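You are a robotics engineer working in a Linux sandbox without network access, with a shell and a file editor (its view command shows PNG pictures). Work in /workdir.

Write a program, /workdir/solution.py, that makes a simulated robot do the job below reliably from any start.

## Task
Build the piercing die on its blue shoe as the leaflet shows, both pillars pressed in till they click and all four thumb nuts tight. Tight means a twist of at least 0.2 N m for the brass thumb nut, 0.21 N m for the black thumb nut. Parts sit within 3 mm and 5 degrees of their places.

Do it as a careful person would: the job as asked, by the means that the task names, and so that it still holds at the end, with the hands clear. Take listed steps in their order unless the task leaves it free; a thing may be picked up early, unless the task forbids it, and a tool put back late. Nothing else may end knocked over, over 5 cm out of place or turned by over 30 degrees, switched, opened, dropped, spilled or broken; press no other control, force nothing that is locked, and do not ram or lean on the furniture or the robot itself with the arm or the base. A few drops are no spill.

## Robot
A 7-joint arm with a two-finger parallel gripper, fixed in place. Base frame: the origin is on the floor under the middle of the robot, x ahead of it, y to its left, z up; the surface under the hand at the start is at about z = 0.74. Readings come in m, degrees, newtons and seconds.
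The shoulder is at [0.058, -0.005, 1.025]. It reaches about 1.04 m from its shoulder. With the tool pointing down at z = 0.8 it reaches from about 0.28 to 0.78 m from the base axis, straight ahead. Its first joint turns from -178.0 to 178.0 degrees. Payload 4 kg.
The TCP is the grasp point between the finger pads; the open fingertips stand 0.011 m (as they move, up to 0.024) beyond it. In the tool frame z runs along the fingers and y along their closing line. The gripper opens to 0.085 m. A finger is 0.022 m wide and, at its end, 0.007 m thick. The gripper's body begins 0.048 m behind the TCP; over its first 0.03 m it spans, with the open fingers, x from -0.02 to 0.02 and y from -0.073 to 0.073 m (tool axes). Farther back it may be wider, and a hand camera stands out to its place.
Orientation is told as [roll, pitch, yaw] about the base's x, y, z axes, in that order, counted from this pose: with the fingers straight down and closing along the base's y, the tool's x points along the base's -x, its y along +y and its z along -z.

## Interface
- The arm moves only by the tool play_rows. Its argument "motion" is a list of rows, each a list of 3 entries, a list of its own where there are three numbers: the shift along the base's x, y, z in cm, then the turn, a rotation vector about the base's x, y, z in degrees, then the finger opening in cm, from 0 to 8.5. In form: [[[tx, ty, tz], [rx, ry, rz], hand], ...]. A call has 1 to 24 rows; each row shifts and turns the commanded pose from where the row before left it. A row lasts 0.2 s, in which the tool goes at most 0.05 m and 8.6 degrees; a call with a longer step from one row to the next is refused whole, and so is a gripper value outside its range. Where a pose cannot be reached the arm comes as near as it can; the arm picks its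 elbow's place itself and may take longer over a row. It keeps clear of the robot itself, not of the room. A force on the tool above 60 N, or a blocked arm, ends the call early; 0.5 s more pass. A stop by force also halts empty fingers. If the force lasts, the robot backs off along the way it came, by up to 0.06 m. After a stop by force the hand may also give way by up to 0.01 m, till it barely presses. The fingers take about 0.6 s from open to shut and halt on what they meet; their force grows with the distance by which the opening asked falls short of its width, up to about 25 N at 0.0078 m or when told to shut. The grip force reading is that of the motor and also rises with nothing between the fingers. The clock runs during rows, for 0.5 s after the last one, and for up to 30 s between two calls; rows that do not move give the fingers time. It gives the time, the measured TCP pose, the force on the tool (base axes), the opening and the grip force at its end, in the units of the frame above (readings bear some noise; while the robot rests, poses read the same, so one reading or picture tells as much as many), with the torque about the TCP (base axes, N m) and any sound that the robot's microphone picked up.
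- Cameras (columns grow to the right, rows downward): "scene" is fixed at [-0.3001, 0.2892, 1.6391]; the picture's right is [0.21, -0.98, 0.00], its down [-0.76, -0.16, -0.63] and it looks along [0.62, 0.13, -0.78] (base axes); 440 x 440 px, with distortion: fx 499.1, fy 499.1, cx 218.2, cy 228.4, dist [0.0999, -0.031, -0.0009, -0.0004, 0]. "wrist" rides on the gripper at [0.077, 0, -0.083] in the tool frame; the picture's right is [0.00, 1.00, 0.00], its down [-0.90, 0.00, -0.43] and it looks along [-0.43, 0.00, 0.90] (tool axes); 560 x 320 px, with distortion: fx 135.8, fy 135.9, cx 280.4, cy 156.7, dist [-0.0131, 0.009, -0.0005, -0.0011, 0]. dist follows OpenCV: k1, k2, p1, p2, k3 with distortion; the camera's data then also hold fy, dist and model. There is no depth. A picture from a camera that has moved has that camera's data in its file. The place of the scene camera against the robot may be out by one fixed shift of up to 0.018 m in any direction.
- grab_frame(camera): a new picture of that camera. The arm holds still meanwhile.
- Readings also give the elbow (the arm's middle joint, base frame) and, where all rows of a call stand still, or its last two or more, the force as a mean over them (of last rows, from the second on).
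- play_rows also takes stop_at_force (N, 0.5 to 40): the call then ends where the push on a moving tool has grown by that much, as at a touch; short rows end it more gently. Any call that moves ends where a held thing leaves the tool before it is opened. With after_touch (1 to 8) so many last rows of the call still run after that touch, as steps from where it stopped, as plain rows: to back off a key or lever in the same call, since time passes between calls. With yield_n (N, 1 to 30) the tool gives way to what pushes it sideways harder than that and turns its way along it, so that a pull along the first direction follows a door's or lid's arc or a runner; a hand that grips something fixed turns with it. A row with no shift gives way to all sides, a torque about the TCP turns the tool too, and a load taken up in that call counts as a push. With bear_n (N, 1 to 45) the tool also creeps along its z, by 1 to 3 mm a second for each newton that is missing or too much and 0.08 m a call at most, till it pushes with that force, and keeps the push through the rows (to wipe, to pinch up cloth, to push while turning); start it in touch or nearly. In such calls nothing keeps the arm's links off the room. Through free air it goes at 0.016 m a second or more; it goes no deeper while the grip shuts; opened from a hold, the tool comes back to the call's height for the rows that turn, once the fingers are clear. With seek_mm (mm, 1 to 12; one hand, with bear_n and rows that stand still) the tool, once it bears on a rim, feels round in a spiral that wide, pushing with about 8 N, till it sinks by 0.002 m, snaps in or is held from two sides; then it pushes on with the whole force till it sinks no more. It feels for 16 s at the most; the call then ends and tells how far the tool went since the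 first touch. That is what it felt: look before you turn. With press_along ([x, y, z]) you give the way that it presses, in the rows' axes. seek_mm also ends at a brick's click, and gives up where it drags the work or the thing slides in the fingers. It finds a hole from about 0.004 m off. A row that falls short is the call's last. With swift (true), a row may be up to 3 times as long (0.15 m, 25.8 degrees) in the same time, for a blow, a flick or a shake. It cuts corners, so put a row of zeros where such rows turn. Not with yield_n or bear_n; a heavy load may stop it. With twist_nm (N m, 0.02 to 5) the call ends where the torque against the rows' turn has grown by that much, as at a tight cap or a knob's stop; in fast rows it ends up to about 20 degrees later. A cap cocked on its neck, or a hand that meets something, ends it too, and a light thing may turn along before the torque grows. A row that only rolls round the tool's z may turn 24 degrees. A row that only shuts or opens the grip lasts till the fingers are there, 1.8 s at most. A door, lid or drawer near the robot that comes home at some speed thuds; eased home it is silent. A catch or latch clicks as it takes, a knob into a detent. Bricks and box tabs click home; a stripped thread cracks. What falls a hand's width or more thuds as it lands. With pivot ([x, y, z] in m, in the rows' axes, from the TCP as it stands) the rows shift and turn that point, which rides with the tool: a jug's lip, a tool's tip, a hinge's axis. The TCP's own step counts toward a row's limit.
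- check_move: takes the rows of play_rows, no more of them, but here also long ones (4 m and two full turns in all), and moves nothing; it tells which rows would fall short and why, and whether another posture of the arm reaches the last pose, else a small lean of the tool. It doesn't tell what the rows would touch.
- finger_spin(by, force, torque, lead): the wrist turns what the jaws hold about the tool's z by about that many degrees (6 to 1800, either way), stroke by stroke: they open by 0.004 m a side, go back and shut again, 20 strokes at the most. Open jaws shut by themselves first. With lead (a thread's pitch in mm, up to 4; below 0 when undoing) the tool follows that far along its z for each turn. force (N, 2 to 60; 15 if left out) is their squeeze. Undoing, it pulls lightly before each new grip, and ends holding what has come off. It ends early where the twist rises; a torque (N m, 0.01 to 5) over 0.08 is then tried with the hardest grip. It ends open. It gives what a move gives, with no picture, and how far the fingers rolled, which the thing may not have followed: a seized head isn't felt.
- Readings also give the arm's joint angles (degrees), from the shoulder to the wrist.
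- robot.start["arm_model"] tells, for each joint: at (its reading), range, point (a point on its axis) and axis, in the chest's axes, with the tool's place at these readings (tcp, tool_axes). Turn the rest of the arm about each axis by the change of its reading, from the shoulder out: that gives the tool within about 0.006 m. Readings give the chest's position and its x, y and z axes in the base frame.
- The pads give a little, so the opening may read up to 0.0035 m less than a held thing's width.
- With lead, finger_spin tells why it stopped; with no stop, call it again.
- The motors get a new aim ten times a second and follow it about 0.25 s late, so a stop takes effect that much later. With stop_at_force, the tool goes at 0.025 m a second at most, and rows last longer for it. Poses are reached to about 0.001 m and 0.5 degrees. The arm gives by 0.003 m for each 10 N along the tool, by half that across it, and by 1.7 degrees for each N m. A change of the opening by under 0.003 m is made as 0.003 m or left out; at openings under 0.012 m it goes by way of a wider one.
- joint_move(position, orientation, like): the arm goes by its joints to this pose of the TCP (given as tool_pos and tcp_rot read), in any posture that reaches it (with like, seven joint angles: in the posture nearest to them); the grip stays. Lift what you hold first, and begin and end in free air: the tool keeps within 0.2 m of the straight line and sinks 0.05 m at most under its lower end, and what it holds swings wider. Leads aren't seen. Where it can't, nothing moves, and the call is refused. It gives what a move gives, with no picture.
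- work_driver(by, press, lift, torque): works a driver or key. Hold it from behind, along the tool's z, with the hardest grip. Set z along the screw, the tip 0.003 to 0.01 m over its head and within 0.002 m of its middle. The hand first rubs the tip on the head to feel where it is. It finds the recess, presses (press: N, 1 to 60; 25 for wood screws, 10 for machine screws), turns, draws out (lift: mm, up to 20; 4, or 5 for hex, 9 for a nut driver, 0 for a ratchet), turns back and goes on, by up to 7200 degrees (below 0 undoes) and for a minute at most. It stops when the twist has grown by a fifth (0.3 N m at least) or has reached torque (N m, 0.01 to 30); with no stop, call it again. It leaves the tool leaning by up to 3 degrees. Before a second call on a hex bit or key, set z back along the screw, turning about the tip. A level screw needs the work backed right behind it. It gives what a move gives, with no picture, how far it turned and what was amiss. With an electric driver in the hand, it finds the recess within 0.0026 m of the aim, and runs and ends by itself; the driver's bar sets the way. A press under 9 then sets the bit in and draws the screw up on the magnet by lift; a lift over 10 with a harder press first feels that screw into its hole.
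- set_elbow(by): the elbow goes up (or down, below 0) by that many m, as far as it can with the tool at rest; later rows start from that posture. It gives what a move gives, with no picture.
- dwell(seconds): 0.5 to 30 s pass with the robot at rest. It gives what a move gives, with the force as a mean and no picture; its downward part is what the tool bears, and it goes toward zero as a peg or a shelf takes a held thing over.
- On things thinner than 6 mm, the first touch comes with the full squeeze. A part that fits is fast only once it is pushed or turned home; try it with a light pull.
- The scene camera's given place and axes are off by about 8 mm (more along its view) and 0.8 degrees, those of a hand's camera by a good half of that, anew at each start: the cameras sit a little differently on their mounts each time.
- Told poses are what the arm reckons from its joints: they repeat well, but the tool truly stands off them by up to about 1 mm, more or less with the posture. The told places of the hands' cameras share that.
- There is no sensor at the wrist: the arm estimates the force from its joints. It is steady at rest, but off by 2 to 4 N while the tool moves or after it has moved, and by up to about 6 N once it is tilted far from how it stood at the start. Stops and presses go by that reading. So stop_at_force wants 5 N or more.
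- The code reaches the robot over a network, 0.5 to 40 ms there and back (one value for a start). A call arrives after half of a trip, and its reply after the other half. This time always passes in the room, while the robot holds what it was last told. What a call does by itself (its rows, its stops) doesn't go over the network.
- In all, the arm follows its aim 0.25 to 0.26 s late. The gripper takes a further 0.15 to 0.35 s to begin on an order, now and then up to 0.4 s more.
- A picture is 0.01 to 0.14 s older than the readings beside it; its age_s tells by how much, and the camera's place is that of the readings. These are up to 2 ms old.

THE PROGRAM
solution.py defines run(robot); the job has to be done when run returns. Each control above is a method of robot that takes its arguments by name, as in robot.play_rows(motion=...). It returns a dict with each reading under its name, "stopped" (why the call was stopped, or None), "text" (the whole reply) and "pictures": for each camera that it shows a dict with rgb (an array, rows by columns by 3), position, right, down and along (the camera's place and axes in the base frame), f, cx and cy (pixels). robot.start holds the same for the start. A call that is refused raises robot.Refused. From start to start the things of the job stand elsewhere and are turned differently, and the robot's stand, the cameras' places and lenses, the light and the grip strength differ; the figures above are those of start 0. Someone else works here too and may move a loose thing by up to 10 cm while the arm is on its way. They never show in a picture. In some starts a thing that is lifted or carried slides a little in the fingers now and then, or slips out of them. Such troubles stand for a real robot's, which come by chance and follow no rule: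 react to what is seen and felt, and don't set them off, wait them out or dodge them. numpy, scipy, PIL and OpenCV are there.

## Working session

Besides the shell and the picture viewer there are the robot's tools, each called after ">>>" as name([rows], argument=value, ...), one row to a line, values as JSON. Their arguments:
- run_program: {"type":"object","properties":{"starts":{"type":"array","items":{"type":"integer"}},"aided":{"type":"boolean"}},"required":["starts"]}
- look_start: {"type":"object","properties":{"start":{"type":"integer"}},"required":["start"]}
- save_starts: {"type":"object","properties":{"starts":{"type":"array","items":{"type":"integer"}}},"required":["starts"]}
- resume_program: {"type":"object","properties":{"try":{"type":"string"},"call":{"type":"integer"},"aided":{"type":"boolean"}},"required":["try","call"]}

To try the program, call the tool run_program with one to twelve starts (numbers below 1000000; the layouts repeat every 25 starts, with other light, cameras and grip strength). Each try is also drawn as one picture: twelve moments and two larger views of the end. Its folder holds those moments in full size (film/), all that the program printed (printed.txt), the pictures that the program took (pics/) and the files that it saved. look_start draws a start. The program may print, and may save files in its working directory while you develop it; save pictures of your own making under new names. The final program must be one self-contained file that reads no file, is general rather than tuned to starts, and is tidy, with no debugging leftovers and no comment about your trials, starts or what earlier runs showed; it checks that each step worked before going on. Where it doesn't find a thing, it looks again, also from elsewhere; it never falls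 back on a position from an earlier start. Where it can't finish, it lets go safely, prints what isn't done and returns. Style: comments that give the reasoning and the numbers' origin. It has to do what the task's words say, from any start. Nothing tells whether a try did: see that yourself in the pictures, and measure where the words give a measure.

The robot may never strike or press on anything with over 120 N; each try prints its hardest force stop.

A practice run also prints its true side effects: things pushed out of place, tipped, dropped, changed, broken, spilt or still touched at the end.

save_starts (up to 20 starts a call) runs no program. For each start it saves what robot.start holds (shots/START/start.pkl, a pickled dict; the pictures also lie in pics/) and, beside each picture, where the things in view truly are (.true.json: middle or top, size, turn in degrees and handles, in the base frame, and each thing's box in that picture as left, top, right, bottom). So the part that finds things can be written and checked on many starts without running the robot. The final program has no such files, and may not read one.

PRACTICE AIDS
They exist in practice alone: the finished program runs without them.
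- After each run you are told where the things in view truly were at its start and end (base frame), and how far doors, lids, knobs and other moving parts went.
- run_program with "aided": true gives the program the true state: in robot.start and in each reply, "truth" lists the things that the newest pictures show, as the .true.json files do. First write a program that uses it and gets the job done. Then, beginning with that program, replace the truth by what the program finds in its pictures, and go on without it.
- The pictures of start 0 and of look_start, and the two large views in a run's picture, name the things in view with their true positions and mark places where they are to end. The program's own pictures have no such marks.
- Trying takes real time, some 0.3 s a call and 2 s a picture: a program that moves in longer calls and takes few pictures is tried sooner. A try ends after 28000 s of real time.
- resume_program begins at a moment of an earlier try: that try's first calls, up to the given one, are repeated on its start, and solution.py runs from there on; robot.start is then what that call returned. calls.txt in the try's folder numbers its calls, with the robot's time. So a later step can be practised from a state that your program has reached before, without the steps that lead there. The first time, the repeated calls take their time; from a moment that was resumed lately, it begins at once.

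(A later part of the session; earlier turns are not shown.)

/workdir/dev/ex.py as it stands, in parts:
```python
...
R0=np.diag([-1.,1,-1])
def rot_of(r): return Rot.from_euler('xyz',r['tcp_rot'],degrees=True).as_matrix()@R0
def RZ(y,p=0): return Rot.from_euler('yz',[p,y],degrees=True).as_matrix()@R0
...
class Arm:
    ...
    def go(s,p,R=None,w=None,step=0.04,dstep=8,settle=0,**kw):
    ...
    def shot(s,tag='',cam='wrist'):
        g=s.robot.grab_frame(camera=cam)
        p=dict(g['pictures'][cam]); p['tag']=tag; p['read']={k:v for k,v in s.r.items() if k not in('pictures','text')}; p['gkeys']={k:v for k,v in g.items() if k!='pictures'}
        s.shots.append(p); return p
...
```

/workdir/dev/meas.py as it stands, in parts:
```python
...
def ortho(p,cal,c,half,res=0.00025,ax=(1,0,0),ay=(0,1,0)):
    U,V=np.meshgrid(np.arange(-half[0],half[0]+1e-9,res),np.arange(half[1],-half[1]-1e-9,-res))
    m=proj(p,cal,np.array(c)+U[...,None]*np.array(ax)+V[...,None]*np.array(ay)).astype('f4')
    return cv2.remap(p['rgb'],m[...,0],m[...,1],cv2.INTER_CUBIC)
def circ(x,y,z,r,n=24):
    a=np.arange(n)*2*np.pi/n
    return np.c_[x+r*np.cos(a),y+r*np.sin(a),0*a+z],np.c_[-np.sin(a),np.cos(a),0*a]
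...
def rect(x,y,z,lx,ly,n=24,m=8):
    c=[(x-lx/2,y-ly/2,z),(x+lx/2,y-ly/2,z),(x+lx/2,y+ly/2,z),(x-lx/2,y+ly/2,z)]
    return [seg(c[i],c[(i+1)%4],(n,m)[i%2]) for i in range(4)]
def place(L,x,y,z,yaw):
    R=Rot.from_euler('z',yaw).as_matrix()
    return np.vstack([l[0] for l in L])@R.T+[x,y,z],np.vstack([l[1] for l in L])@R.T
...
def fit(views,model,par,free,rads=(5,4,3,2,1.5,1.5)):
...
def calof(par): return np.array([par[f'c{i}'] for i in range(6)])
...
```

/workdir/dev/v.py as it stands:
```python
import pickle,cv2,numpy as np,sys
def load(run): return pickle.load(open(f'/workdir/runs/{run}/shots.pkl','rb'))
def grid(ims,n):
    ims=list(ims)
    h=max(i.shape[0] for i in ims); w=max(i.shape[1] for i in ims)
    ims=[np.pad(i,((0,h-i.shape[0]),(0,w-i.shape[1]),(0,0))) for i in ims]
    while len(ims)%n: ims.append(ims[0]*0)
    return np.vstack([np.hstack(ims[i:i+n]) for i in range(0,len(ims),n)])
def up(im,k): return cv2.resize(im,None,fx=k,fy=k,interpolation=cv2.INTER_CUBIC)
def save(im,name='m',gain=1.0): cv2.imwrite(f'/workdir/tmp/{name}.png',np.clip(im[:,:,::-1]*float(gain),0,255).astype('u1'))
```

View /workdir/tmp/m.png

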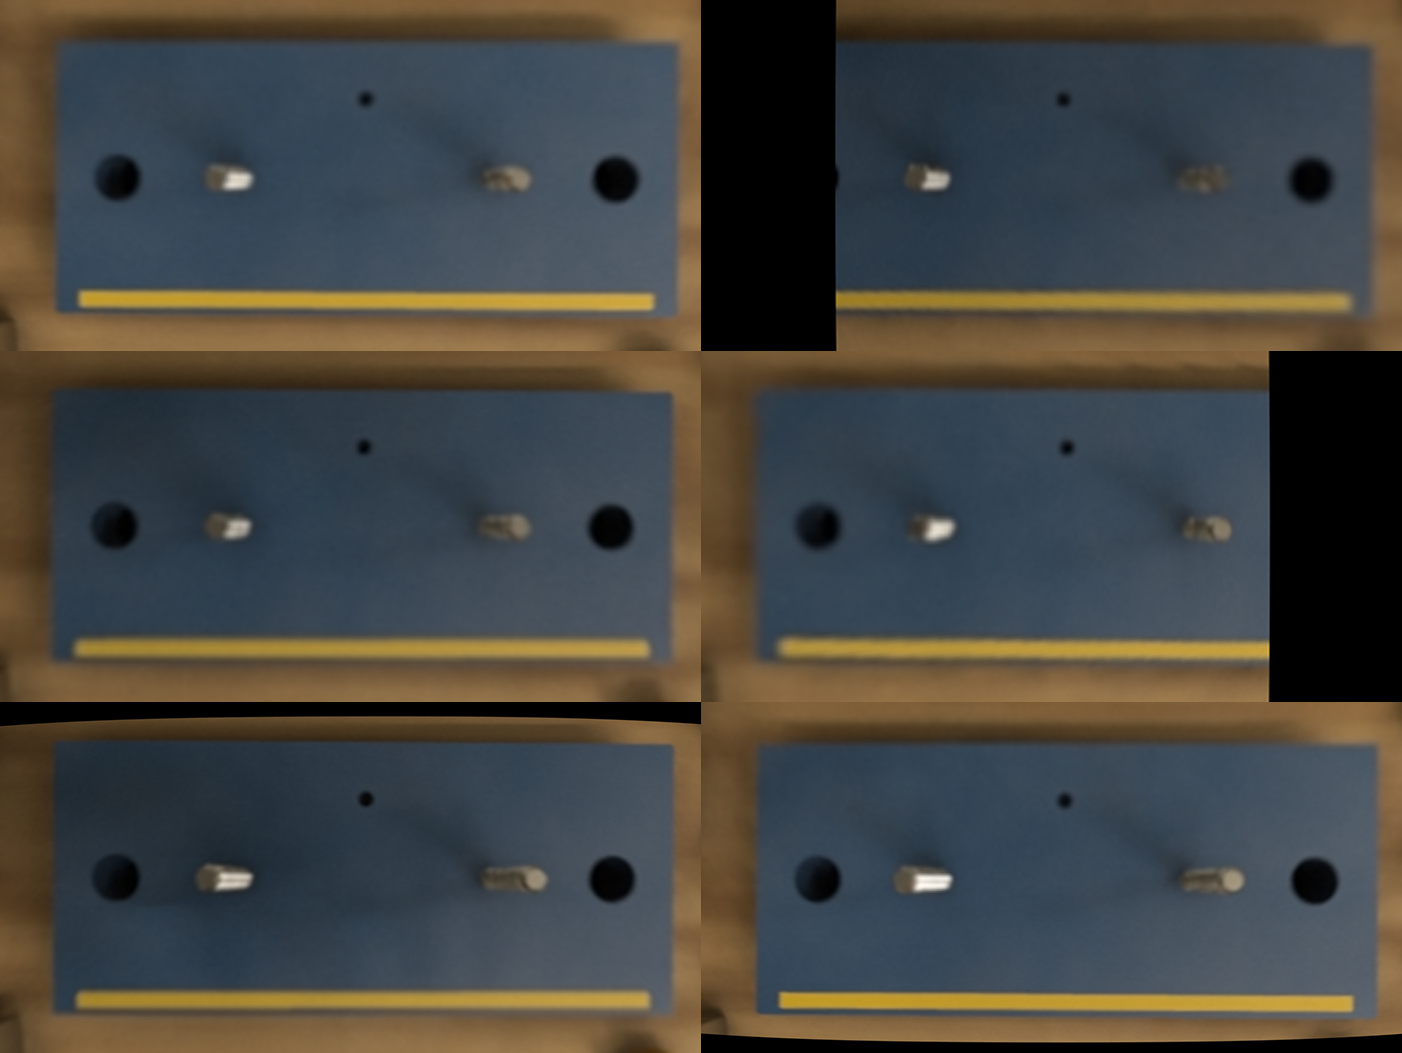

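```bash
cd /workdir/dev; cat > m1.py <<'E'
from meas import *
S=load('005_start10')
C={f'c{i}':0. for i in range(6)}
def shoe(q): return place(rect(0,0,0,q['L'],q['W'],40,16)[1:]+rect(0,q['sy'],q['sz'],q['sl'],q['sw'],40,1)[1:]+[circ(s*q['a'],0,0,q['ra']) for s in(-1,1)]+[circ(q['px'],q['py'],0,q['rp'],12)],q['x'],q['y'],q['z'],q['yaw'])
q=dict(C,L=.25,W=.11,sy=-.049,sz=0,sl=.23,sw=.006,a=.1,ay=0,ra=.009,px=0,py=.031,rp=.003,x=.515,y=.075,z=.772,yaw=-np.pi/2)
V=S[3:13]
q=fit(V,shoe,q,'c0 c1 c2 c3 c4 c5 x y yaw'.split(),(3,2))
q=fit(V,shoe,q,'c0 c1 c2 c3 c4 c5 x y yaw L W sy sl a ra px py rp sz'.split(),(2,2,1.5,1.5))
C={k:q[k] for k in C}
def block(q): return place(rect(0,0,0,q['L'],q['W'])+[circ(s*q['a'],0,0,q['ra']) for s in(-1,1)]+[circ(s*q['b'],0,0,q['rb']) for s in(-1,0,1)],q['x'],q['y'],q['z'],q['yaw'])
print('block');b=fit([S[i] for i in(0,1,21,22,23)],block,dict(C,L=.128,W=.044,a=.05,ra=.004,b=.025,rb=.008,x=.423,y=.288,z=.768,yaw=np.radians(96)),'x y z yaw L W a ra b rb'.split(),(3,2,2,1.5,1.5))
print('strip');b=fit([S[i] for i in(22,23)],block,dict(C,L=.128,W=.036,a=.05,ra=.004,b=.025,rb=.0035,x=.342,y=.448,z=.765,yaw=np.radians(-7)),'x y z yaw L W a ra b rb'.split(),(3,2,2,1.5,1.5))
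print('holder');b=fit([S[i] for i in(13,14,20,4,6)],block,dict(C,L=.24,W=.046,a=.1,ra=.01,b=.025,rb=.0035,x=.355,y=.07,z=.77,yaw=np.radians(-90)),'x y z yaw L W a ra b rb'.split(),(3,2,2,1.5,1.5))
def shank(q): return place(rect(0,0,0,q['L'],q['W'])+[circ(s*q['a'],0,0,q['ra']) for s in(-1,1)],q['x'],q['y'],q['z'],q['yaw'])
print('shank');b=fit([S[i] for i in(15,19,14)],shank,dict(C,L=.128,W=.036,a=.05,ra=.004,x=.329,y=-.14,z=.774,yaw=np.radians(85)),'x y z yaw L W a ra'.split(),(4,3,2,2,1.5,1.5))
def ring(q): return place([circ(0,0,0,q['r']),circ(0,0,0,q['ri'])],q['x'],q['y'],q['z'],0)
for n,vs,d in [('bnut',(17,18,12,2),dict(x=.589,y=-.104,z=.766,r=.0125,ri=.004)),('knut',(17,18,12,2),dict(x=.533,y=-.098,z=.766,r=.013,ri=.004)),('button',(16,17,12,2),dict(x=.468,y=-.105,z=.768,r=.0075,ri=.0035)),('spring',(17,18,12,2),dict(x=.537,y=-.179,z=.807,r=.015,ri=.010))]:
    print(n); fit([S[i] for i in vs],ring,dict(C,**d),'x y z r ri'.split(),(3,2,2,1.5,1.5))
def disc(q): return place([circ(0,0,0,q['r'])],q['x'],q['y'],q['z'],0)
for n,vs,d in [('stud',(7,8,9,10,12),dict(x=.515,y=.025,z=.812,r=.004)),('hstud',(13,14,20),dict(x=.355,y=.02,z=.798,r=.004)),('shank',(15,19),dict(x=.329,y=-.14,z=.807,r=.0125)),('punch',(0,23,24),dict(x=.525,y=.35,z=.818,r=.0065)),('pillar',(0,24,23),dict(x=.595,y=.335,z=.887,r=.009)),('pin',(0,24,23),dict(x=.595,y=.27,z=.804,r=.007))]:
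    print(n); fit([S[i] for i in vs],disc,dict(C,**d),'x y z r'.split(),(3,2,2,1.5,1.5))
def rack(q): return place(rect(0,0,0,q['L'],q['W']),q['x'],q['y'],q['z'],q['yaw'])
print('rack');fit([S[i] for i in(0,23,24)],rack,dict(C,L=.17,W=.11,x=.56,y=.34,z=.782,yaw=np.radians(-90)),'x y z yaw L W'.split(),(6,4,3,2,2,1.5,1.5))
pickle.dump(C,open('cal10.pkl','wb'))
cal=calof(q)
save(grid([ortho(S[i],cal,[.56,.34,.782],(.12,.09),0.0004,(0,-1,0),(1,0,0)) for i in (0,23,24)],3),gain=1.5)
E
python3 m1.py
```

```text
n 1485 med [0.15, 0.25, 0.18, 0.16, 0.14, 0.26, 0.13, 0.19, 0.16, 0.18]
{'c0': -0.00167, 'c1': 0.00072, 'c2': -0.00087, 'c3': -0.00133, 'c4': 0.00946, 'c5': 0.00262, 'x': 0.51435, 'y': 0.06944, 'yaw': -1.57314}
n 1487 med [0.12, 0.25, 0.14, 0.16, 0.1, 0.2, 0.1, 0.15, 0.15, 0.16]
{'c0': -0.00166, 'c1': 0.00061, 'c2': -0.00086, 'c3': -0.00198, 'c4': 0.00942, 'c5': 0.00258, 'x': 0.51425, 'y': 0.06943, 'yaw': -1.57308, 'L': 0.24991, 'W': 0.11006, 'sy': -0.0483, 'sl': 0.22885, 'a': 0.10012, 'ra': 0.00909, 'px': -1e-05, 'py': 0.03194, 'rp': 0.00255, 'sz': 0.00182}
block
n 880 med [0.13, 0.11, 0.26, 0.12, 0.1]
{'x': 0.42253, 'y': 0.28723, 'z': 0.76582, 'yaw': 1.67857, 'L': 0.1285, 'W': 0.04458, 'a': 0.05002, 'ra': 0.00331, 'b': 0.02603, 'rb': 0.0074}
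strip
n 273 med [0.12, 0.13]
{'x': 0.34172, 'y': 0.44758, 'z': 0.76216, 'yaw': -0.131, 'L': 0.12814, 'W': 0.03593, 'a': 0.05015, 'ra': 0.00374, 'b': 0.02576, 'rb': 0.00323}
holder
n 840 med [0.12, 0.24, 0.24, 0.21, 0.19]
{'x': 0.3542, 'y': 0.0694, 'z': 0.76791, 'yaw': -1.57254, 'L': 0.23987, 'W': 0.04638, 'a': 0.10003, 'ra': 0.00928, 'b': 0.026, 'rb': 0.00259}
shank
n 324 med [0.1, 0.2, 0.14]
{'x': 0.32801, 'y': -0.14067, 'z': 0.77001, 'yaw': 1.48241, 'L': 0.1286, 'W': 0.03657, 'a': 0.05004, 'ra': 0.00371}
bnut
n 137 med [0.14, 0.16, 0.19, 0.63]
{'x': 0.58852, 'y': -0.10398, 'z': 0.76421, 'r': 0.01202, 'ri': 0.0018}
knut
n 63 med [0.99, 0.72, 0.29, 0.78]
{'x': 0.5346, 'y': -0.09797, 'z': 0.76452, 'r': 0.01401, 'ri': 0.00458}
button
n 156 med [0.27, 0.36, 0.11, 0.55]
{'x': 0.46701, 'y': -0.10513, 'z': 0.76617, 'r': 0.00715, 'ri': 0.00338}
spring
n 183 med [0.38, 0.28, 0.35, 0.24]
{'x': 0.53587, 'y': -0.17962, 'z': 0.80473, 'r': 0.01552, 'ri': 0.01019}
stud
n 49 med [0.48, 0.38, 0.17, 0.51, 0.25]
{'x': 0.51422, 'y': 0.02575, 'z': 0.81102, 'r': 0.00389}
hstud
n 67 med [0.26, 0.2, 0.4]
{'x': 0.35397, 'y': 0.01911, 'z': 0.79608, 'r': 0.00339}
shank
n 42 med [0.45, 0.27]
{'x': 0.3272, 'y': -0.14043, 'z': 0.80731, 'r': 0.01109}
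punch
n 72 med [0.19, 0.21, 0.15]
{'x': 0.52448, 'y': 0.34847, 'z': 0.81438, 'r': 0.00643}
pillar
n 64 med [0.18, 0.24, 0.32]
{'x': 0.5943, 'y': 0.3344, 'z': 0.88547, 'r': 0.00706}
pin
n 47 med [0.18, 0.11]
{'x': 0.59472, 'y': 0.26857, 'z': 0.79924, 'r': 0.00649}
rack
n 83 med [0.09, 0.12, 0.18]
{'x': 0.56133, 'y': 0.33457, 'z': 0.78106, 'yaw': -1.57804, 'L': 0.1544, 'W': 0.12422}
```

View /workdir/tmp/m.png

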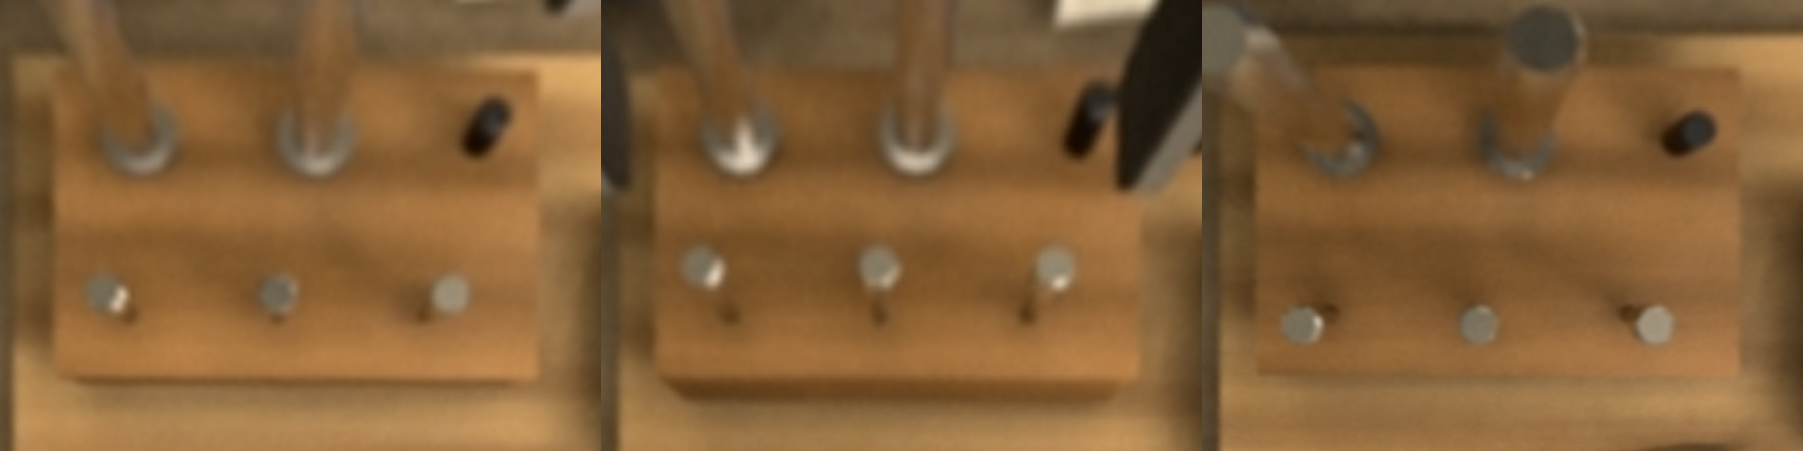

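```bash
cd /workdir
cat >> dev/ex.py <<'E'
def tip(w): return 0.011+np.sqrt(0.0572**2-(w/2-0.005)**2)-0.0436
class Arm2(Arm):
    def __init__(s,robot):
        super().__init__(robot); s.f=open('log.txt','w')
    def log(s,tag=''):
        r=s.r; extra={k:v for k,v in r.items() if k not in('stopped','text','time','tool_pos','tcp_rot','wrist_force','torque','width','grip_force','joint angles','elbow',"joints allow a turn about the tool's z of",'chest position','chest axes','pictures')}
        print(tag,r['time'],r['tool_pos'],r['tcp_rot'],'F',r['wrist_force'],'T',r['torque'],'w',r['width'],r['grip_force'],r['stopped'] or '',extra or '',file=s.f,flush=True)
    def sync(s): s.p=np.array(s.r['tool_pos']); s.R=rot_of(s.r)
    def fine(s,p,R=None,w=None,n=2):
        R=s.R if R is None else R
        s.go(p,R,w,settle=1)
        for _ in range(n):
            e=np.linalg.norm(np.array(s.r['tool_pos'])-p); a=Rot.from_matrix(R@rot_of(s.r).T).magnitude()
            if e<0.00025 and a<0.003: break
            s.sync(); s.go(p,R,settle=1)
    def down(s,d,F=6,step=0.002,**kw):
        n=int(np.ceil(abs(d)/step)); assert n<=24
        s.r=s.robot.play_rows(motion=[[[0,0,-d/n*100],[0,0,0],s.w]]*n,stop_at_force=F,**kw)
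        if s.r['stopped']: s.p[2]=s.r['tool_pos'][2]
        else: s.p[2]-=d
    def grip(s,w):
        s.w=w; s.r=s.robot.play_rows(motion=[[[0,0,0],[0,0,0],w]])
    def up(s,d): s.go(s.p+[0,0,d])
    def rest(s,t=0.5): s.r=s.robot.dwell(seconds=t)
    def still(s,n=3,**kw):
        s.r=s.robot.play_rows(motion=[[[0,0,0],[0,0,0],s.w]]*n,**kw)
SH=np.array([0.51425,0.06943,0.774]); YAW=-1.57308
def sh(x,y,z=0): return SH+Rot.from_euler('z',YAW).apply([x,y,z])
E
cat > solution.py <<'E'
import sys; sys.path.insert(0,'/workdir/dev')
from ex import *
def run(robot):
    a=Arm2(robot)
    R=RZ(-90); a.go([0.42,0.17,0.95],R); a.shot('w85')
    for w in (8.5,5,3,1.5,0):
        a.go([0.42,0.17,0.85],R); a.grip(w); a.log(f'w{w}'); a.shot(f'w{w}'); a.fine(np.array([0.42,0.17,0.785])); a.log('pre'); a.down(0.03); a.log('touch'); a.rest(); a.log('rest'); a.up(0.01); a.sync()
    a.go([0.42,0.17,0.93],R)
    # stop pin
    R=RZ(-90); P=np.array([0.5943,0.2692,0.804])
    a.go(P+[0,0,0.12],R,3.0); a.fine(P+[0,0,0.04],R); a.shot('overpin'); a.fine(P+[0,0,tip(.014)-0.015],R); a.log('at pin'); a.grip(0); a.log('grip'); a.shot('grip')
    a.up(0.03); a.log('lift'); a.up(0.06); a.shot('held')
    H=sh(0,.032); z0=H[2]+0.038-0.015+tip(.014)
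    a.go([H[0],H[1],0.92]); a.fine(np.array([H[0],H[1],z0+0.004])); a.log('over'); a.shot('over')
    for i in range(3):
        a.down(0.008,step=0.001); a.log('down'); a.shot('down')
        if a.r['stopped']: break
    a.rest(); a.log('rest')
    a.save()
E
```

```text
(no output)
```

>>> run_program(starts=[10])

```text
start 10: the program ran to its end; ended at 69 s after 73 calls; force stops 0; side effects: die stop is still touched; picture: runs/006_start10/film.png
truly, at the start (base frame, m): die spring middle [0.369, -0.242, 0.779], turned 110.0 degrees; die spring middle [0.537, -0.179, 0.779], turned 116.0 degrees; die block middle [0.423, 0.288, 0.76], turned 96.0 degrees; stripper plate middle [0.342, 0.448, 0.758], turned -7.0 degrees; punch holder middle [0.355, 0.07, 0.775], turned -90.0 degrees; shank plate middle [0.329, -0.14, 0.779], turned 85.0 degrees; stop pin middle [0.595, 0.27, 0.785], turned -90.0 degrees; die button middle [0.468, -0.105, 0.76], turned 103.0 degrees; piercing punch middle [0.525, 0.41, 0.785], turned -90.0 degrees; die button middle [0.624, 0.135, 0.76], turned 28.0 degrees; piercing punch middle [0.525, 0.35, 0.785], turned -90.0 degrees; die button middle [0.496, -0.302, 0.76], turned -45.0 degrees; piercing punch middle [0.525, 0.29, 0.785], turned -90.0 degrees; guide pillar middle [0.595, 0.405, 0.825], turned -90.0 degrees; guide pillar middle [0.595, 0.335, 0.825], turned -90.0 degrees; brass thumb nut middle [0.589, -0.104, 0.759], turned -153.0 degrees
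truly, at the end (base frame, m): die spring middle [0.369, -0.242, 0.779], turned 110.0 degrees; die spring middle [0.537, -0.179, 0.779], turned 116.0 degrees; die block middle [0.423, 0.288, 0.76], turned 96.0 degrees; stripper plate middle [0.342, 0.448, 0.758], turned -7.0 degrees; punch holder middle [0.355, 0.07, 0.775], turned -90.0 degrees; shank plate middle [0.329, -0.14, 0.779], turned 85.0 degrees; stop pin middle [0.547, 0.07, 0.777], turned -90.0 degrees; die button middle [0.468, -0.105, 0.76], turned 103.0 degrees; piercing punch middle [0.525, 0.41, 0.785], turned -90.0 degrees; die button middle [0.624, 0.135, 0.76], turned 28.0 degrees; piercing punch middle [0.525, 0.35, 0.785], turned -90.0 degrees; die button middle [0.496, -0.302, 0.76], turned -45.0 degrees; piercing punch middle [0.525, 0.29, 0.785], turned -90.0 degrees; guide pillar middle [0.595, 0.405, 0.825], turned -90.0 degrees; guide pillar middle [0.595, 0.335, 0.825], turned -90.0 degrees; brass thumb nut middle [0.589, -0.104, 0.759], turned -153.0 degrees
```

```bash
cd /workdir; cat $(ls -d runs/* | tail -1)/log.txt
```

```text
w8.5 4.8 [0.4199, 0.1698, 0.8504] [0.0, 0.1, -89.9] F [2.1, -2.2, 0.2] T [0.44, 0.17, -0.02] w 0.0852 0.1  {'mean force': [2.11, -2.21, 0.22]}
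pre 7.7 [0.4203, 0.1712, 0.7852] [-0.1, -0.2, -90.3] F [0.9, -0.8, 1.7] T [0.18, 0.01, 0.17] w 0.0852 0.7  
touch 9.1 [0.4211, 0.1708, 0.7846] [0.3, -0.2, -90.3] F [0.6, 0.2, 2.5] T [0.06, 0.07, 0.07] w 0.0855 0.6 stopped in row 4: the force on the tool changed by as much as was asked; the commanded pose now lies on the row's line, as far along as the tool got {'stopped in row 4': "the force on the tool changed by as much as was asked; the commanded pose now lies on the row's line, as far along as the tool got"}
rest 10.1 [0.4205, 0.1706, 0.7848] [0.2, -0.2, -90.3] F [0.5, -0.8, 3.4] T [0.11, -0.08, 0.11] w 0.0855 1.2  {'mean force': [0.58, -0.5, 3.24]}
w5 13.0 [0.4202, 0.1704, 0.8499] [0.0, 0.1, -90.3] F [0.4, -1.9, 1.4] T [0.15, 0.0, 0.16] w 0.0504 0.1  {'mean force': [0.52, -1.78, 1.1]}
pre 16.0 [0.4204, 0.1705, 0.7849] [0.0, 0.1, -89.8] F [1.5, -2.0, 1.0] T [0.44, 0.07, 0.14] w 0.0501 0.2  
touch 18.2 [0.4197, 0.17, 0.7731] [0.0, 0.1, -89.7] F [2.2, -0.6, 1.7] T [0.03, 0.19, 0.12] w 0.0504 0.0 stopped in row 9: the force on the tool changed by as much as was asked; the commanded pose now lies on the row's line, as far along as the tool got {'stopped in row 9': "the force on the tool changed by as much as was asked; the commanded pose now lies on the row's line, as far along as the tool got"}
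rest 19.2 [0.4196, 0.17, 0.7731] [0.0, 0.1, -89.7] F [2.2, -0.7, 1.3] T [0.04, 0.18, 0.12] w 0.0501 0.0  {'mean force': [2.2, -0.64, 1.44]}
w3 22.0 [0.4204, 0.1705, 0.8508] [0.1, -0.1, -90.2] F [2.0, -0.8, 1.0] T [0.14, 0.29, 0.01] w 0.03 0.1  {'mean force': [2.03, -0.76, 1.02]}
pre 24.9 [0.4196, 0.1695, 0.7843] [0.0, -0.1, -90.1] F [2.3, 0.2, 0.1] T [-0.01, 0.21, 0.2] w 0.03 0.1  
touch 26.7 [0.4195, 0.1694, 0.7758] [0.0, -0.1, -90.2] F [2.3, -1.5, 2.9] T [0.27, 0.21, 0.06] w 0.03 0.0 stopped in row 6: the force on the tool changed by as much as was asked; the commanded pose now lies on the row's line, as far along as the tool got {'stopped in row 6': "the force on the tool changed by as much as was asked; the commanded pose now lies on the row's line, as far along as the tool got"}
rest 27.7 [0.4193, 0.1696, 0.7758] [0.0, -0.1, -90.1] F [2.1, -1.3, 2.7] T [0.27, 0.21, 0.06] w 0.0304 0.0  {'mean force': [2.18, -1.4, 2.74]}
w1.5 30.3 [0.42, 0.1695, 0.8502] [0.2, 0.0, -89.7] F [0.7, 0.7, 0.8] T [-0.01, 0.01, 0.02] w 0.0152 0.0  {'mean force': [0.72, 0.31, 0.63]}
pre 33.2 [0.4204, 0.1688, 0.7852] [0.0, -0.1, -90.2] F [0.6, -0.7, 0.5] T [0.14, 0.1, 0.12] w 0.0152 0.1  
touch 35.1 [0.421, 0.1689, 0.7764] [0.0, -0.1, -90.2] F [2.1, -1.1, 2.0] T [0.13, 0.09, 0.17] w 0.0152 0.1 stopped in row 7: the force on the tool changed by as much as was asked; the commanded pose now lies on the row's line, as far along as the tool got {'stopped in row 7': "the force on the tool changed by as much as was asked; the commanded pose now lies on the row's line, as far along as the tool got"}
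rest 36.1 [0.4209, 0.169, 0.7764] [0.0, -0.1, -90.2] F [2.0, -1.0, 1.6] T [0.13, 0.07, 0.17] w 0.0152 0.0  {'mean force': [2.07, -1.13, 1.71]}
w0 38.8 [0.42, 0.1692, 0.8502] [-0.3, 0.2, -89.7] F [1.8, -0.5, -0.1] T [0.19, 0.11, 0.2] w 0.0 31.0  {'mean force': [1.68, -0.57, -0.22]}
pre 41.8 [0.4194, 0.1699, 0.7852] [0.1, 0.0, -89.7] F [1.7, -0.8, 0.4] T [0.08, 0.31, 0.11] w 0.0 31.3  
touch 43.6 [0.4198, 0.1696, 0.7761] [0.1, 0.0, -89.7] F [0.7, -0.3, 1.6] T [0.05, -0.03, 0.14] w 0.0 31.7 stopped in row 7: the force on the tool changed by as much as was asked; the commanded pose now lies on the row's line, as far along as the tool got {'stopped in row 7': "the force on the tool changed by as much as was asked; the commanded pose now lies on the row's line, as far along as the tool got"}
rest 44.6 [0.4196, 0.1697, 0.7761] [0.1, 0.0, -89.7] F [0.4, -0.3, 1.2] T [0.05, -0.03, 0.14] w 0.0 31.4  {'mean force': [0.53, -0.29, 1.34]}
at pin 54.3 [0.5938, 0.2697, 0.8139] [-0.3, -0.1, -89.9] F [1.1, -1.7, 1.1] T [0.26, 0.0, -0.03] w 0.03 0.1  
grip 55.4 [0.5937, 0.2696, 0.815] [-0.3, -0.1, -89.9] F [0.6, -2.0, 3.0] T [0.3, -0.01, 0.05] w 0.0137 41.8  {'mean force': [0.84, -1.84, 1.68]}
lift 56.1 [0.5939, 0.2695, 0.8441] [-0.3, -0.1, -89.9] F [2.5, -1.8, -0.1] T [0.3, 0.25, 0.1] w 0.0137 42.2  
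over 62.1 [0.5467, 0.0693, 0.826] [0.4, 0.1, -89.9] F [1.5, -0.9, 0.0] T [0.14, 0.08, 0.02] w 0.0137 42.7  
down 64.2 [0.5459, 0.0693, 0.8185] [0.3, 0.1, -89.9] F [3.1, -1.3, 1.6] T [0.21, 0.37, 0.12] w 0.0137 42.5  
down 66.3 [0.5461, 0.0694, 0.8104] [0.3, 0.1, -89.9] F [1.1, -2.2, 2.0] T [0.29, 0.02, 0.07] w 0.0137 41.6  
down 68.4 [0.5462, 0.0692, 0.8068] [0.3, 0.1, -89.9] F [0.7, -1.4, 2.7] T [0.18, -0.03, 0.18] w 0.0137 41.9 stopped in row 8: the force on the tool changed by as much as was asked; the commanded pose now lies on the row's line, as far along as the tool got {'stopped in row 8': "the force on the tool changed by as much as was asked; the commanded pose now lies on the row's line, as far along as the tool got"}
rest 69.4 [0.5462, 0.0692, 0.8068] [0.3, 0.1, -89.9] F [0.7, -1.5, 2.6] T [0.18, -0.03, 0.18] w 0.0137 41.7  {'mean force': [0.73, -1.45, 2.61]}
```

```bash
cd /workdir/dev; python3 -c "
from v import *
S=load('006_start10'); print([s['tag'] for s in S])
save(grid([up(S[i]['rgb'][110:290,190:370],2.5) for i in (1,3,5,6,7,8,9,11)],4),'m',1.8)
"; tail -3 ../runs/006_start10/calls.txt
```

```text
['w85', 'w8.5', 'w5', 'w3', 'w1.5', 'w0', 'overpin', 'grip', 'held', 'over', 'down', 'down', 'down']
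71 68.4 s play_rows
72 68.4 s grab_frame
73 69.4 s dwell
```

View /workdir/tmp/m.png

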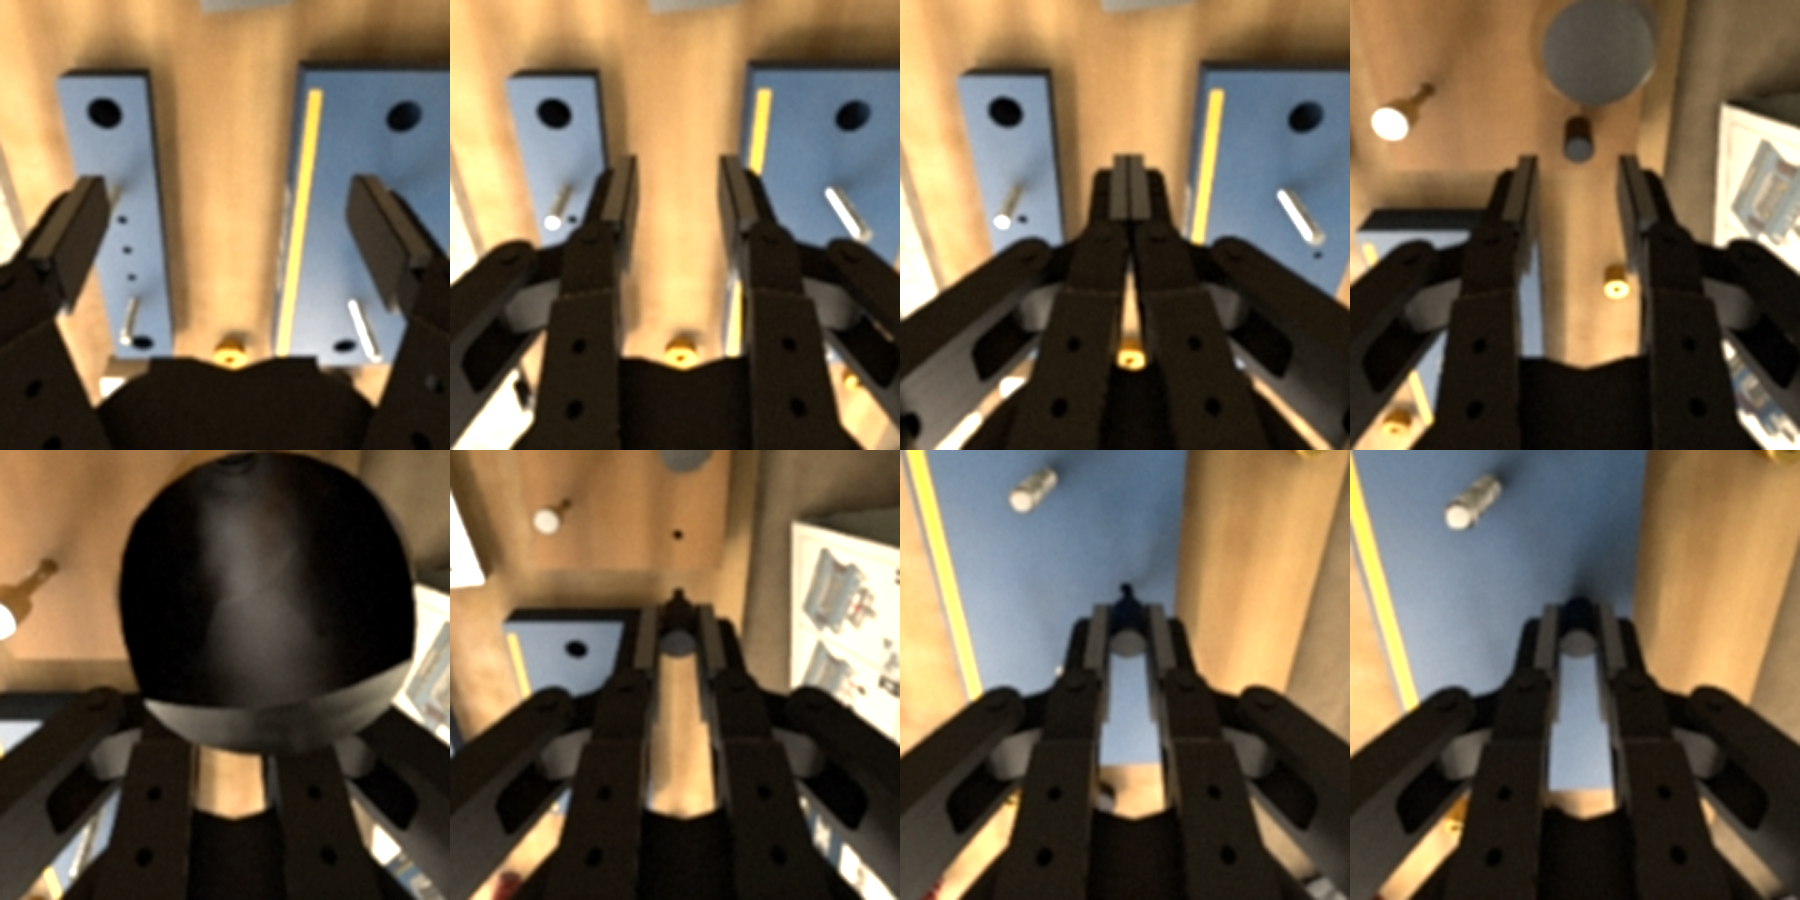

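```bash
cd /workdir; sed -i "s/r\['stopped'\] or '',extra or ''/(r['stopped'] or '')[:60],{k:v for k,v in extra.items() if not k.startswith('stopped')} or ''/" dev/ex.py; cat > solution.py <<'E'
import sys; sys.path.insert(0,'/workdir/dev')
from ex import *
def run(robot):
    a=Arm2(robot)
    def e(tag,T): print(tag,((np.array(a.r['tool_pos'])-T)*1000).round(1),a.r['tcp_rot'],'cmd',((a.p-T)*1000).round(1),file=a.f)
    R=RZ(180)
    for T in (np.array([0.5,0.0,0.88]),np.array([0.55,0.25,0.93])):
        a.go(T+[0,0,0.03],RZ(-90)); a.go(T+[0,0,0.03],R); a.go(T,R); e('arrive',T); a.still(); e('still',T); a.rest(2); e('rest',T)
        for i in range(5):
            a.go(a.p+(T-np.array(a.r['tool_pos']))); e('corr',T)
        for d in ([3,0,0],[-3,0,0],[0,3,0]):
            for i in range(4): a.go(a.p+np.array(d)*1e-4); e('step',T)
        for i in range(5):
            err=T-np.array(a.r['tool_pos']); T=T-[0,0,0.004]
            a.go(a.p+err*0.7-[0,0,0.004]); e('desc',T)
E
```

```text
(no output)
```

>>> run_program(starts=[10])

```text
start 10: the program ran to its end; ended at 52 s after 54 calls; force stops 0; side effects: none; picture: runs/007_start10/film.png
truly, at the start (base frame, m): die spring middle [0.369, -0.242, 0.779], turned 110.0 degrees; die spring middle [0.537, -0.179, 0.779], turned 116.0 degrees; die block middle [0.423, 0.288, 0.76], turned 96.0 degrees; stripper plate middle [0.342, 0.448, 0.758], turned -7.0 degrees; punch holder middle [0.355, 0.07, 0.775], turned -90.0 degrees; shank plate middle [0.329, -0.14, 0.779], turned 85.0 degrees; stop pin middle [0.595, 0.27, 0.785], turned -90.0 degrees; die button middle [0.468, -0.105, 0.76], turned 103.0 degrees; piercing punch middle [0.525, 0.41, 0.785], turned -90.0 degrees;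 die button middle [0.624, 0.135, 0.76], turned 28.0 degrees; piercing punch middle [0.525, 0.35, 0.785], turned -90.0 degrees; die button middle [0.496, -0.302, 0.76], turned -45.0 degrees; piercing punch middle [0.525, 0.29, 0.785], turned -90.0 degrees; guide pillar middle [0.595, 0.405, 0.825], turned -90.0 degrees; guide pillar middle [0.595, 0.335, 0.825], turned -90.0 degrees; brass thumb nut middle [0.589, -0.104, 0.759], turned -153.0 degrees
truly, at the end (base frame, m): die spring middle [0.369, -0.242, 0.779], turned 110.0 degrees; die spring middle [0.537, -0.179, 0.779], turned 116.0 degrees; die block middle [0.423, 0.288, 0.76], turned 96.0 degrees; stripper plate middle [0.342, 0.448, 0.758], turned -7.0 degrees; punch holder middle [0.355, 0.07, 0.775], turned -90.0 degrees; shank plate middle [0.329, -0.14, 0.779], turned 85.0 degrees; stop pin middle [0.595, 0.27, 0.785], turned -90.0 degrees; die button middle [0.468, -0.105, 0.76], turned 103.0 degrees; piercing punch middle [0.525, 0.41, 0.785], turned -90.0 degrees; die button middle [0.624, 0.135, 0.76], turned 28.0 degrees; piercing punch middle [0.525, 0.35, 0.785], turned -90.0 degrees; die button middle [0.496, -0.302, 0.76], turned -45.0 degrees; piercing punch middle [0.525, 0.29, 0.785], turned -90.0 degrees; guide pillar middle [0.595, 0.405, 0.825], turned -90.0 degrees; guide pillar middle [0.595, 0.335, 0.825], turned -90.0 degrees; brass thumb nut middle [0.589, -0.104, 0.759], turned -153.0 degrees
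```

```bash
cd /workdir; cat $(ls -d runs/* | tail -1)/log.txt
```

```text
arrive [-0.7 -0.  -0.8] [-0.1, 0.0, -179.9] cmd [0. 0. 0.]
still [-0.2 -0.7 -0.8] [-0.1, -0.1, 179.8] cmd [0. 0. 0.]
rest [-0.2 -0.7 -0.8] [-0.1, -0.1, 179.8] cmd [0. 0. 0.]
corr [0.7 0.3 0.4] [-0.1, 0.0, 179.8] cmd [0.2 0.7 0.8]
corr [-0.4  0.1  0. ] [-0.1, -0.1, 179.8] cmd [-0.5  0.4  0.4]
corr [-0.4  0.1 -0.2] [-0.1, -0.1, 179.8] cmd [-0.1  0.3  0.4]
corr [ 0.7 -0.6  0. ] [-0.1, -0.1, 179.8] cmd [0.3 0.2 0.6]
corr [-0.4 -0.  -0.4] [-0.1, -0.1, 179.8] cmd [-0.4  0.8  0.6]
step [-0.3 -0.  -0.3] [-0.1, -0.1, 179.8] cmd [-0.1  0.8  0.6]
step [ 0.3  0.9 -0.1] [-0.1, -0.1, 179.8] cmd [0.2 0.8 0.6]
step [ 0.2  0.8 -0.2] [-0.1, -0.1, 179.8] cmd [0.5 0.8 0.6]
step [ 1.1  0.2 -0.2] [-0.1, -0.1, 179.8] cmd [0.8 0.8 0.6]
step [ 0.6  0.3 -0.1] [-0.1, -0.1, 179.8] cmd [0.5 0.8 0.6]
step [0.6 0.4 0.3] [-0.1, -0.1, 179.8] cmd [0.2 0.8 0.6]
step [0.6 0.4 0.3] [-0.1, -0.1, 179.8] cmd [-0.1  0.8  0.6]
step [-0.1  0.4  0.2] [-0.1, 0.0, 179.8] cmd [-0.4  0.8  0.6]
step [-0.2  0.3 -0.1] [-0.1, -0.1, 179.8] cmd [-0.4  1.1  0.6]
step [-0.2  0.3 -0.1] [-0.1, -0.1, 179.8] cmd [-0.4  1.4  0.6]
step [-0.5  1.6 -0.1] [-0.1, -0.1, 179.8] cmd [-0.4  1.7  0.6]
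step [-0.5  1.6  0. ] [-0.1, -0.1, 179.8] cmd [-0.4  2.   0.6]
desc [0.  0.2 0. ] [-0.1, -0.1, 179.8] cmd [-0.1  0.9  0.6]
desc [0.1 0.5 0.2] [-0.1, -0.1, 179.8] cmd [-0.1  0.7  0.6]
desc [ 0.  -0.1 -0.4] [-0.1, -0.1, 179.8] cmd [-0.1  0.4  0.5]
desc [-0.2 -0.1  0. ] [-0.1, -0.1, 179.8] cmd [-0.1  0.5  0.7]
desc [0.4 0.2 0.1] [-0.1, -0.1, 179.8] cmd [0.  0.5 0.7]
arrive [ 0.4 -0.4  0. ] [0.1, -0.1, 179.9] cmd [0. 0. 0.]
still [ 0.2 -0.3  0. ] [0.1, -0.1, 179.9] cmd [0. 0. 0.]
rest [ 0.2 -0.2  0. ] [0.1, -0.1, 179.9] cmd [0. 0. 0.]
corr [ 0.2 -0.3  0. ] [0.1, -0.1, 179.9] cmd [-0.2  0.2  0. ]
corr [ 0.2 -0.3  0. ] [0.1, -0.1, 179.9] cmd [-0.4  0.5  0. ]
corr [-0.2  1.1  0.3] [0.1, -0.1, 180.0] cmd [-0.6  0.8  0. ]
corr [-0.1 -0.7 -0.2] [0.1, -0.1, 179.9] cmd [-0.4 -0.3 -0.3]
corr [0.6 0.5 0. ] [0.1, -0.1, 179.9] cmd [-0.3  0.4 -0.1]
step [ 0.6  0.4 -0.2] [0.1, -0.1, 179.9] cmd [ 0.   0.4 -0.1]
step [ 0.6  0.5 -0.1] [0.1, -0.1, 179.9] cmd [ 0.3  0.4 -0.1]
step [ 0.6  0.4 -0.1] [0.1, -0.1, 179.9] cmd [ 0.6  0.4 -0.1]
step [ 1.4  0.  -0.3] [0.1, -0.1, 179.9] cmd [ 0.9  0.4 -0.1]
step [ 1.3  0.1 -0.4] [0.1, -0.1, 179.9] cmd [ 0.6  0.4 -0.1]
step [ 0.5  0.5 -0.2] [0.1, -0.1, 180.0] cmd [ 0.3  0.4 -0.1]
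step [ 0.6  0.5 -0.1] [0.1, -0.1, 179.9] cmd [ 0.   0.4 -0.1]
step [ 0.6  0.4 -0.1] [0.1, -0.1, 179.9] cmd [-0.3  0.4 -0.1]
step [ 0.6  0.4 -0.1] [0.1, -0.1, 179.9] cmd [-0.3  0.7 -0.1]
step [ 0.6  0.4 -0.1] [0.1, -0.1, 179.9] cmd [-0.3  1.  -0.1]
step [-0.4  0.9 -0.3] [0.1, -0.1, 180.0] cmd [-0.3  1.3 -0.1]
step [ 0.2  1.8 -0.1] [0.1, -0.1, 180.0] cmd [-0.3  1.6 -0.1]
desc [ 0.  -0.1 -0.4] [0.1, -0.1, 179.9] cmd [-0.4  0.3 -0. ]
desc [ 0.5 -0.1  0.1] [0.1, -0.1, 179.9] cmd [-0.4  0.4  0.3]
desc [-0.4  0.4 -0.1] [0.1, -0.1, 179.9] cmd [-0.8  0.5  0.2]
desc [-0.1  0.5 -0.1] [0.1, -0.1, 179.9] cmd [-0.5  0.2  0.3]
desc [-0.3 -0.7 -0.2] [0.1, -0.1, 179.9] cmd [-0.4 -0.1  0.3]
```

```bash
cd /workdir
cat >> dev/ex.py <<'E'
class Arm3(Arm2):
    def hop(s,P,R,z=0.95):
        if s.p[2]<z-1e-3: s.go([s.p[0],s.p[1],z])
        s.turn([P[0],P[1],max(z,s.p[2])],R)
    def turn(s,P,R):
        # yaw kept within (0,360) side, away from the wrist's stop
        y0=Rot.from_matrix(s.R@R0.T).as_euler('xyz',degrees=True)[2]; y1=Rot.from_matrix(R@R0.T).as_euler('xyz',degrees=True)[2]
        f=lambda y:(y-20)%360+20
        y0,y1=f(y0),f(y1)
        if abs(y1-y0)>170: s.go((s.p+P)/2,RZ((y0+y1)/2))
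        s.go(P,R)
    def pick(s,P,yaw,w,depth,tag,z=0.95):
        P=np.array(P); R=RZ(yaw); s.w=w*100+1.4; s.hop(P,R,z)
        s.go(P+[0,0,tip(w)+0.01]); s.shot(tag+' above'); s.go(P+[0,0,tip(w)-depth],step=0.01,settle=1); s.log(tag+' at'); s.grip(0); s.log('grip'); s.at=np.array(s.r['tool_pos'])-P
        s.go(s.p+[0,0,0.02],step=0.01); s.log('lift'); s.go(s.p+[0,0,0.06]); s.rest(); s.log('held'); s.shot(tag+' held')
    def put(s,H,yaw,travel,tag,F=6,z=0.95):
        """H: where the part's top ends"""
        T=np.array(H)+s.at; s.hop(T,RZ(yaw),z); s.go(T+[0,0,travel+0.004],step=0.02,settle=1); s.log(tag+' over'); s.shot(tag+' over'); s.T=T
        left=travel+0.008
        while left>1e-6:
            d=min(left,0.024); s.down(d,F,step=0.002); left-=d
            if s.r['stopped']: break
        s.note('down')
    def note(s,t): s.log(f"{t} off={((np.array(s.r['tool_pos'])-s.T)*1000).round(1)}")
    def release(s,tag=''):
        s.grip(s.r['width']*100+0.8); s.log('open'); s.sync(); s.R=RZ(round(s.r['tcp_rot'][2])); s.go(s.p+[0,0,0.03],step=0.01); s.shot(tag+' after')
E
cat > solution.py <<'E'
import sys; sys.path.insert(0,'/workdir/dev')
from ex import *
def run(robot):
    a=Arm3(robot); a.w=0; a.release('pin')
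    th=1.67857; P=np.array([0.42253,0.28723,0.768]); off=0.021
    a.pick(P+off*np.array([np.cos(th),np.sin(th),0]),np.degrees(th),0.044,0.013,'block')
    a.put(sh(-off,0,0.016),90,0.04,'block')
    if a.r['tool_pos'][2]-a.T[2]>0.002:
        a.still(bear_n=12,seek_mm=3); a.note('seek'); print(a.r['text'],file=a.f)
    a.release('block')
    for P,x in (([0.4672,-0.1054,0.768],0.026),([0.6233,0.1344,0.768],0),([0.4953,-0.3026,0.768],-0.026)):
        a.pick(P,90,0.015,0.008,'button')
        a.put(sh(x,0,0.016+0.0085),90,0.008,'button')
        if a.r['tool_pos'][2]-a.T[2]>0.002:
            a.still(bear_n=10,seek_mm=3); a.note('seek'); print(a.r['text'],file=a.f)
        a.release('button')
    a.save()
E
```

```text
(no output)
```

>>> resume_program(try="runs/006_start10", call=73)

```text
start 10: the program ran to its end; ended at 166 s after 78 calls; force stops 0; side effects: none; picture: runs/008_start10/film.png
truly, at the start (base frame, m): die spring middle [0.369, -0.242, 0.779], turned 110.0 degrees; die spring middle [0.537, -0.179, 0.779], turned 116.0 degrees; die block middle [0.423, 0.288, 0.76], turned 96.0 degrees; stripper plate middle [0.342, 0.448, 0.758], turned -7.0 degrees; punch holder middle [0.355, 0.07, 0.775], turned -90.0 degrees; shank plate middle [0.329, -0.14, 0.779], turned 85.0 degrees; stop pin middle [0.595, 0.27, 0.785], turned -90.0 degrees; die button middle [0.468, -0.105, 0.76], turned 103.0 degrees; piercing punch middle [0.525, 0.41, 0.785], turned -90.0 degrees; die button middle [0.624, 0.135, 0.76], turned 28.0 degrees; piercing punch middle [0.525, 0.35, 0.785], turned -90.0 degrees; die button middle [0.496, -0.302, 0.76], turned -45.0 degrees; piercing punch middle [0.525, 0.29, 0.785], turned -90.0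 degrees; guide pillar middle [0.595, 0.405, 0.825], turned -90.0 degrees; guide pillar middle [0.595, 0.335, 0.825], turned -90.0 degrees; brass thumb nut middle [0.589, -0.104, 0.759], turned -153.0 degrees
truly, at the end (base frame, m): die spring middle [0.369, -0.242, 0.779], turned 110.0 degrees; die spring middle [0.537, -0.179, 0.779], turned 116.0 degrees; die block middle [0.515, 0.071, 0.782], turned 90.0 degrees; stripper plate middle [0.342, 0.448, 0.758], turned -7.0 degrees; punch holder middle [0.355, 0.07, 0.775], turned -90.0 degrees; shank plate middle [0.329, -0.14, 0.779], turned 85.0 degrees; stop pin middle [0.547, 0.07, 0.777], turned -90.0 degrees; die button middle [0.515, 0.045, 0.782], turned 98.0 degrees; piercing punch middle [0.525, 0.41, 0.785], turned -90.0 degrees; die button middle [0.615, 0.054, 0.76], turned 28.0 degrees; piercing punch middle [0.525, 0.35, 0.785], turned -90.0 degrees; die button middle [0.514, 0.097, 0.782], turned -56.0 degrees; piercing punch middle [0.525, 0.29, 0.785], turned -90.0 degrees; guide pillar middle [0.595, 0.405, 0.825], turned -90.0 degrees; guide pillar middle [0.595, 0.335, 0.825], turned -90.0 degrees; brass thumb nut middle [0.589, -0.104, 0.759], turned -153.0 degrees
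```

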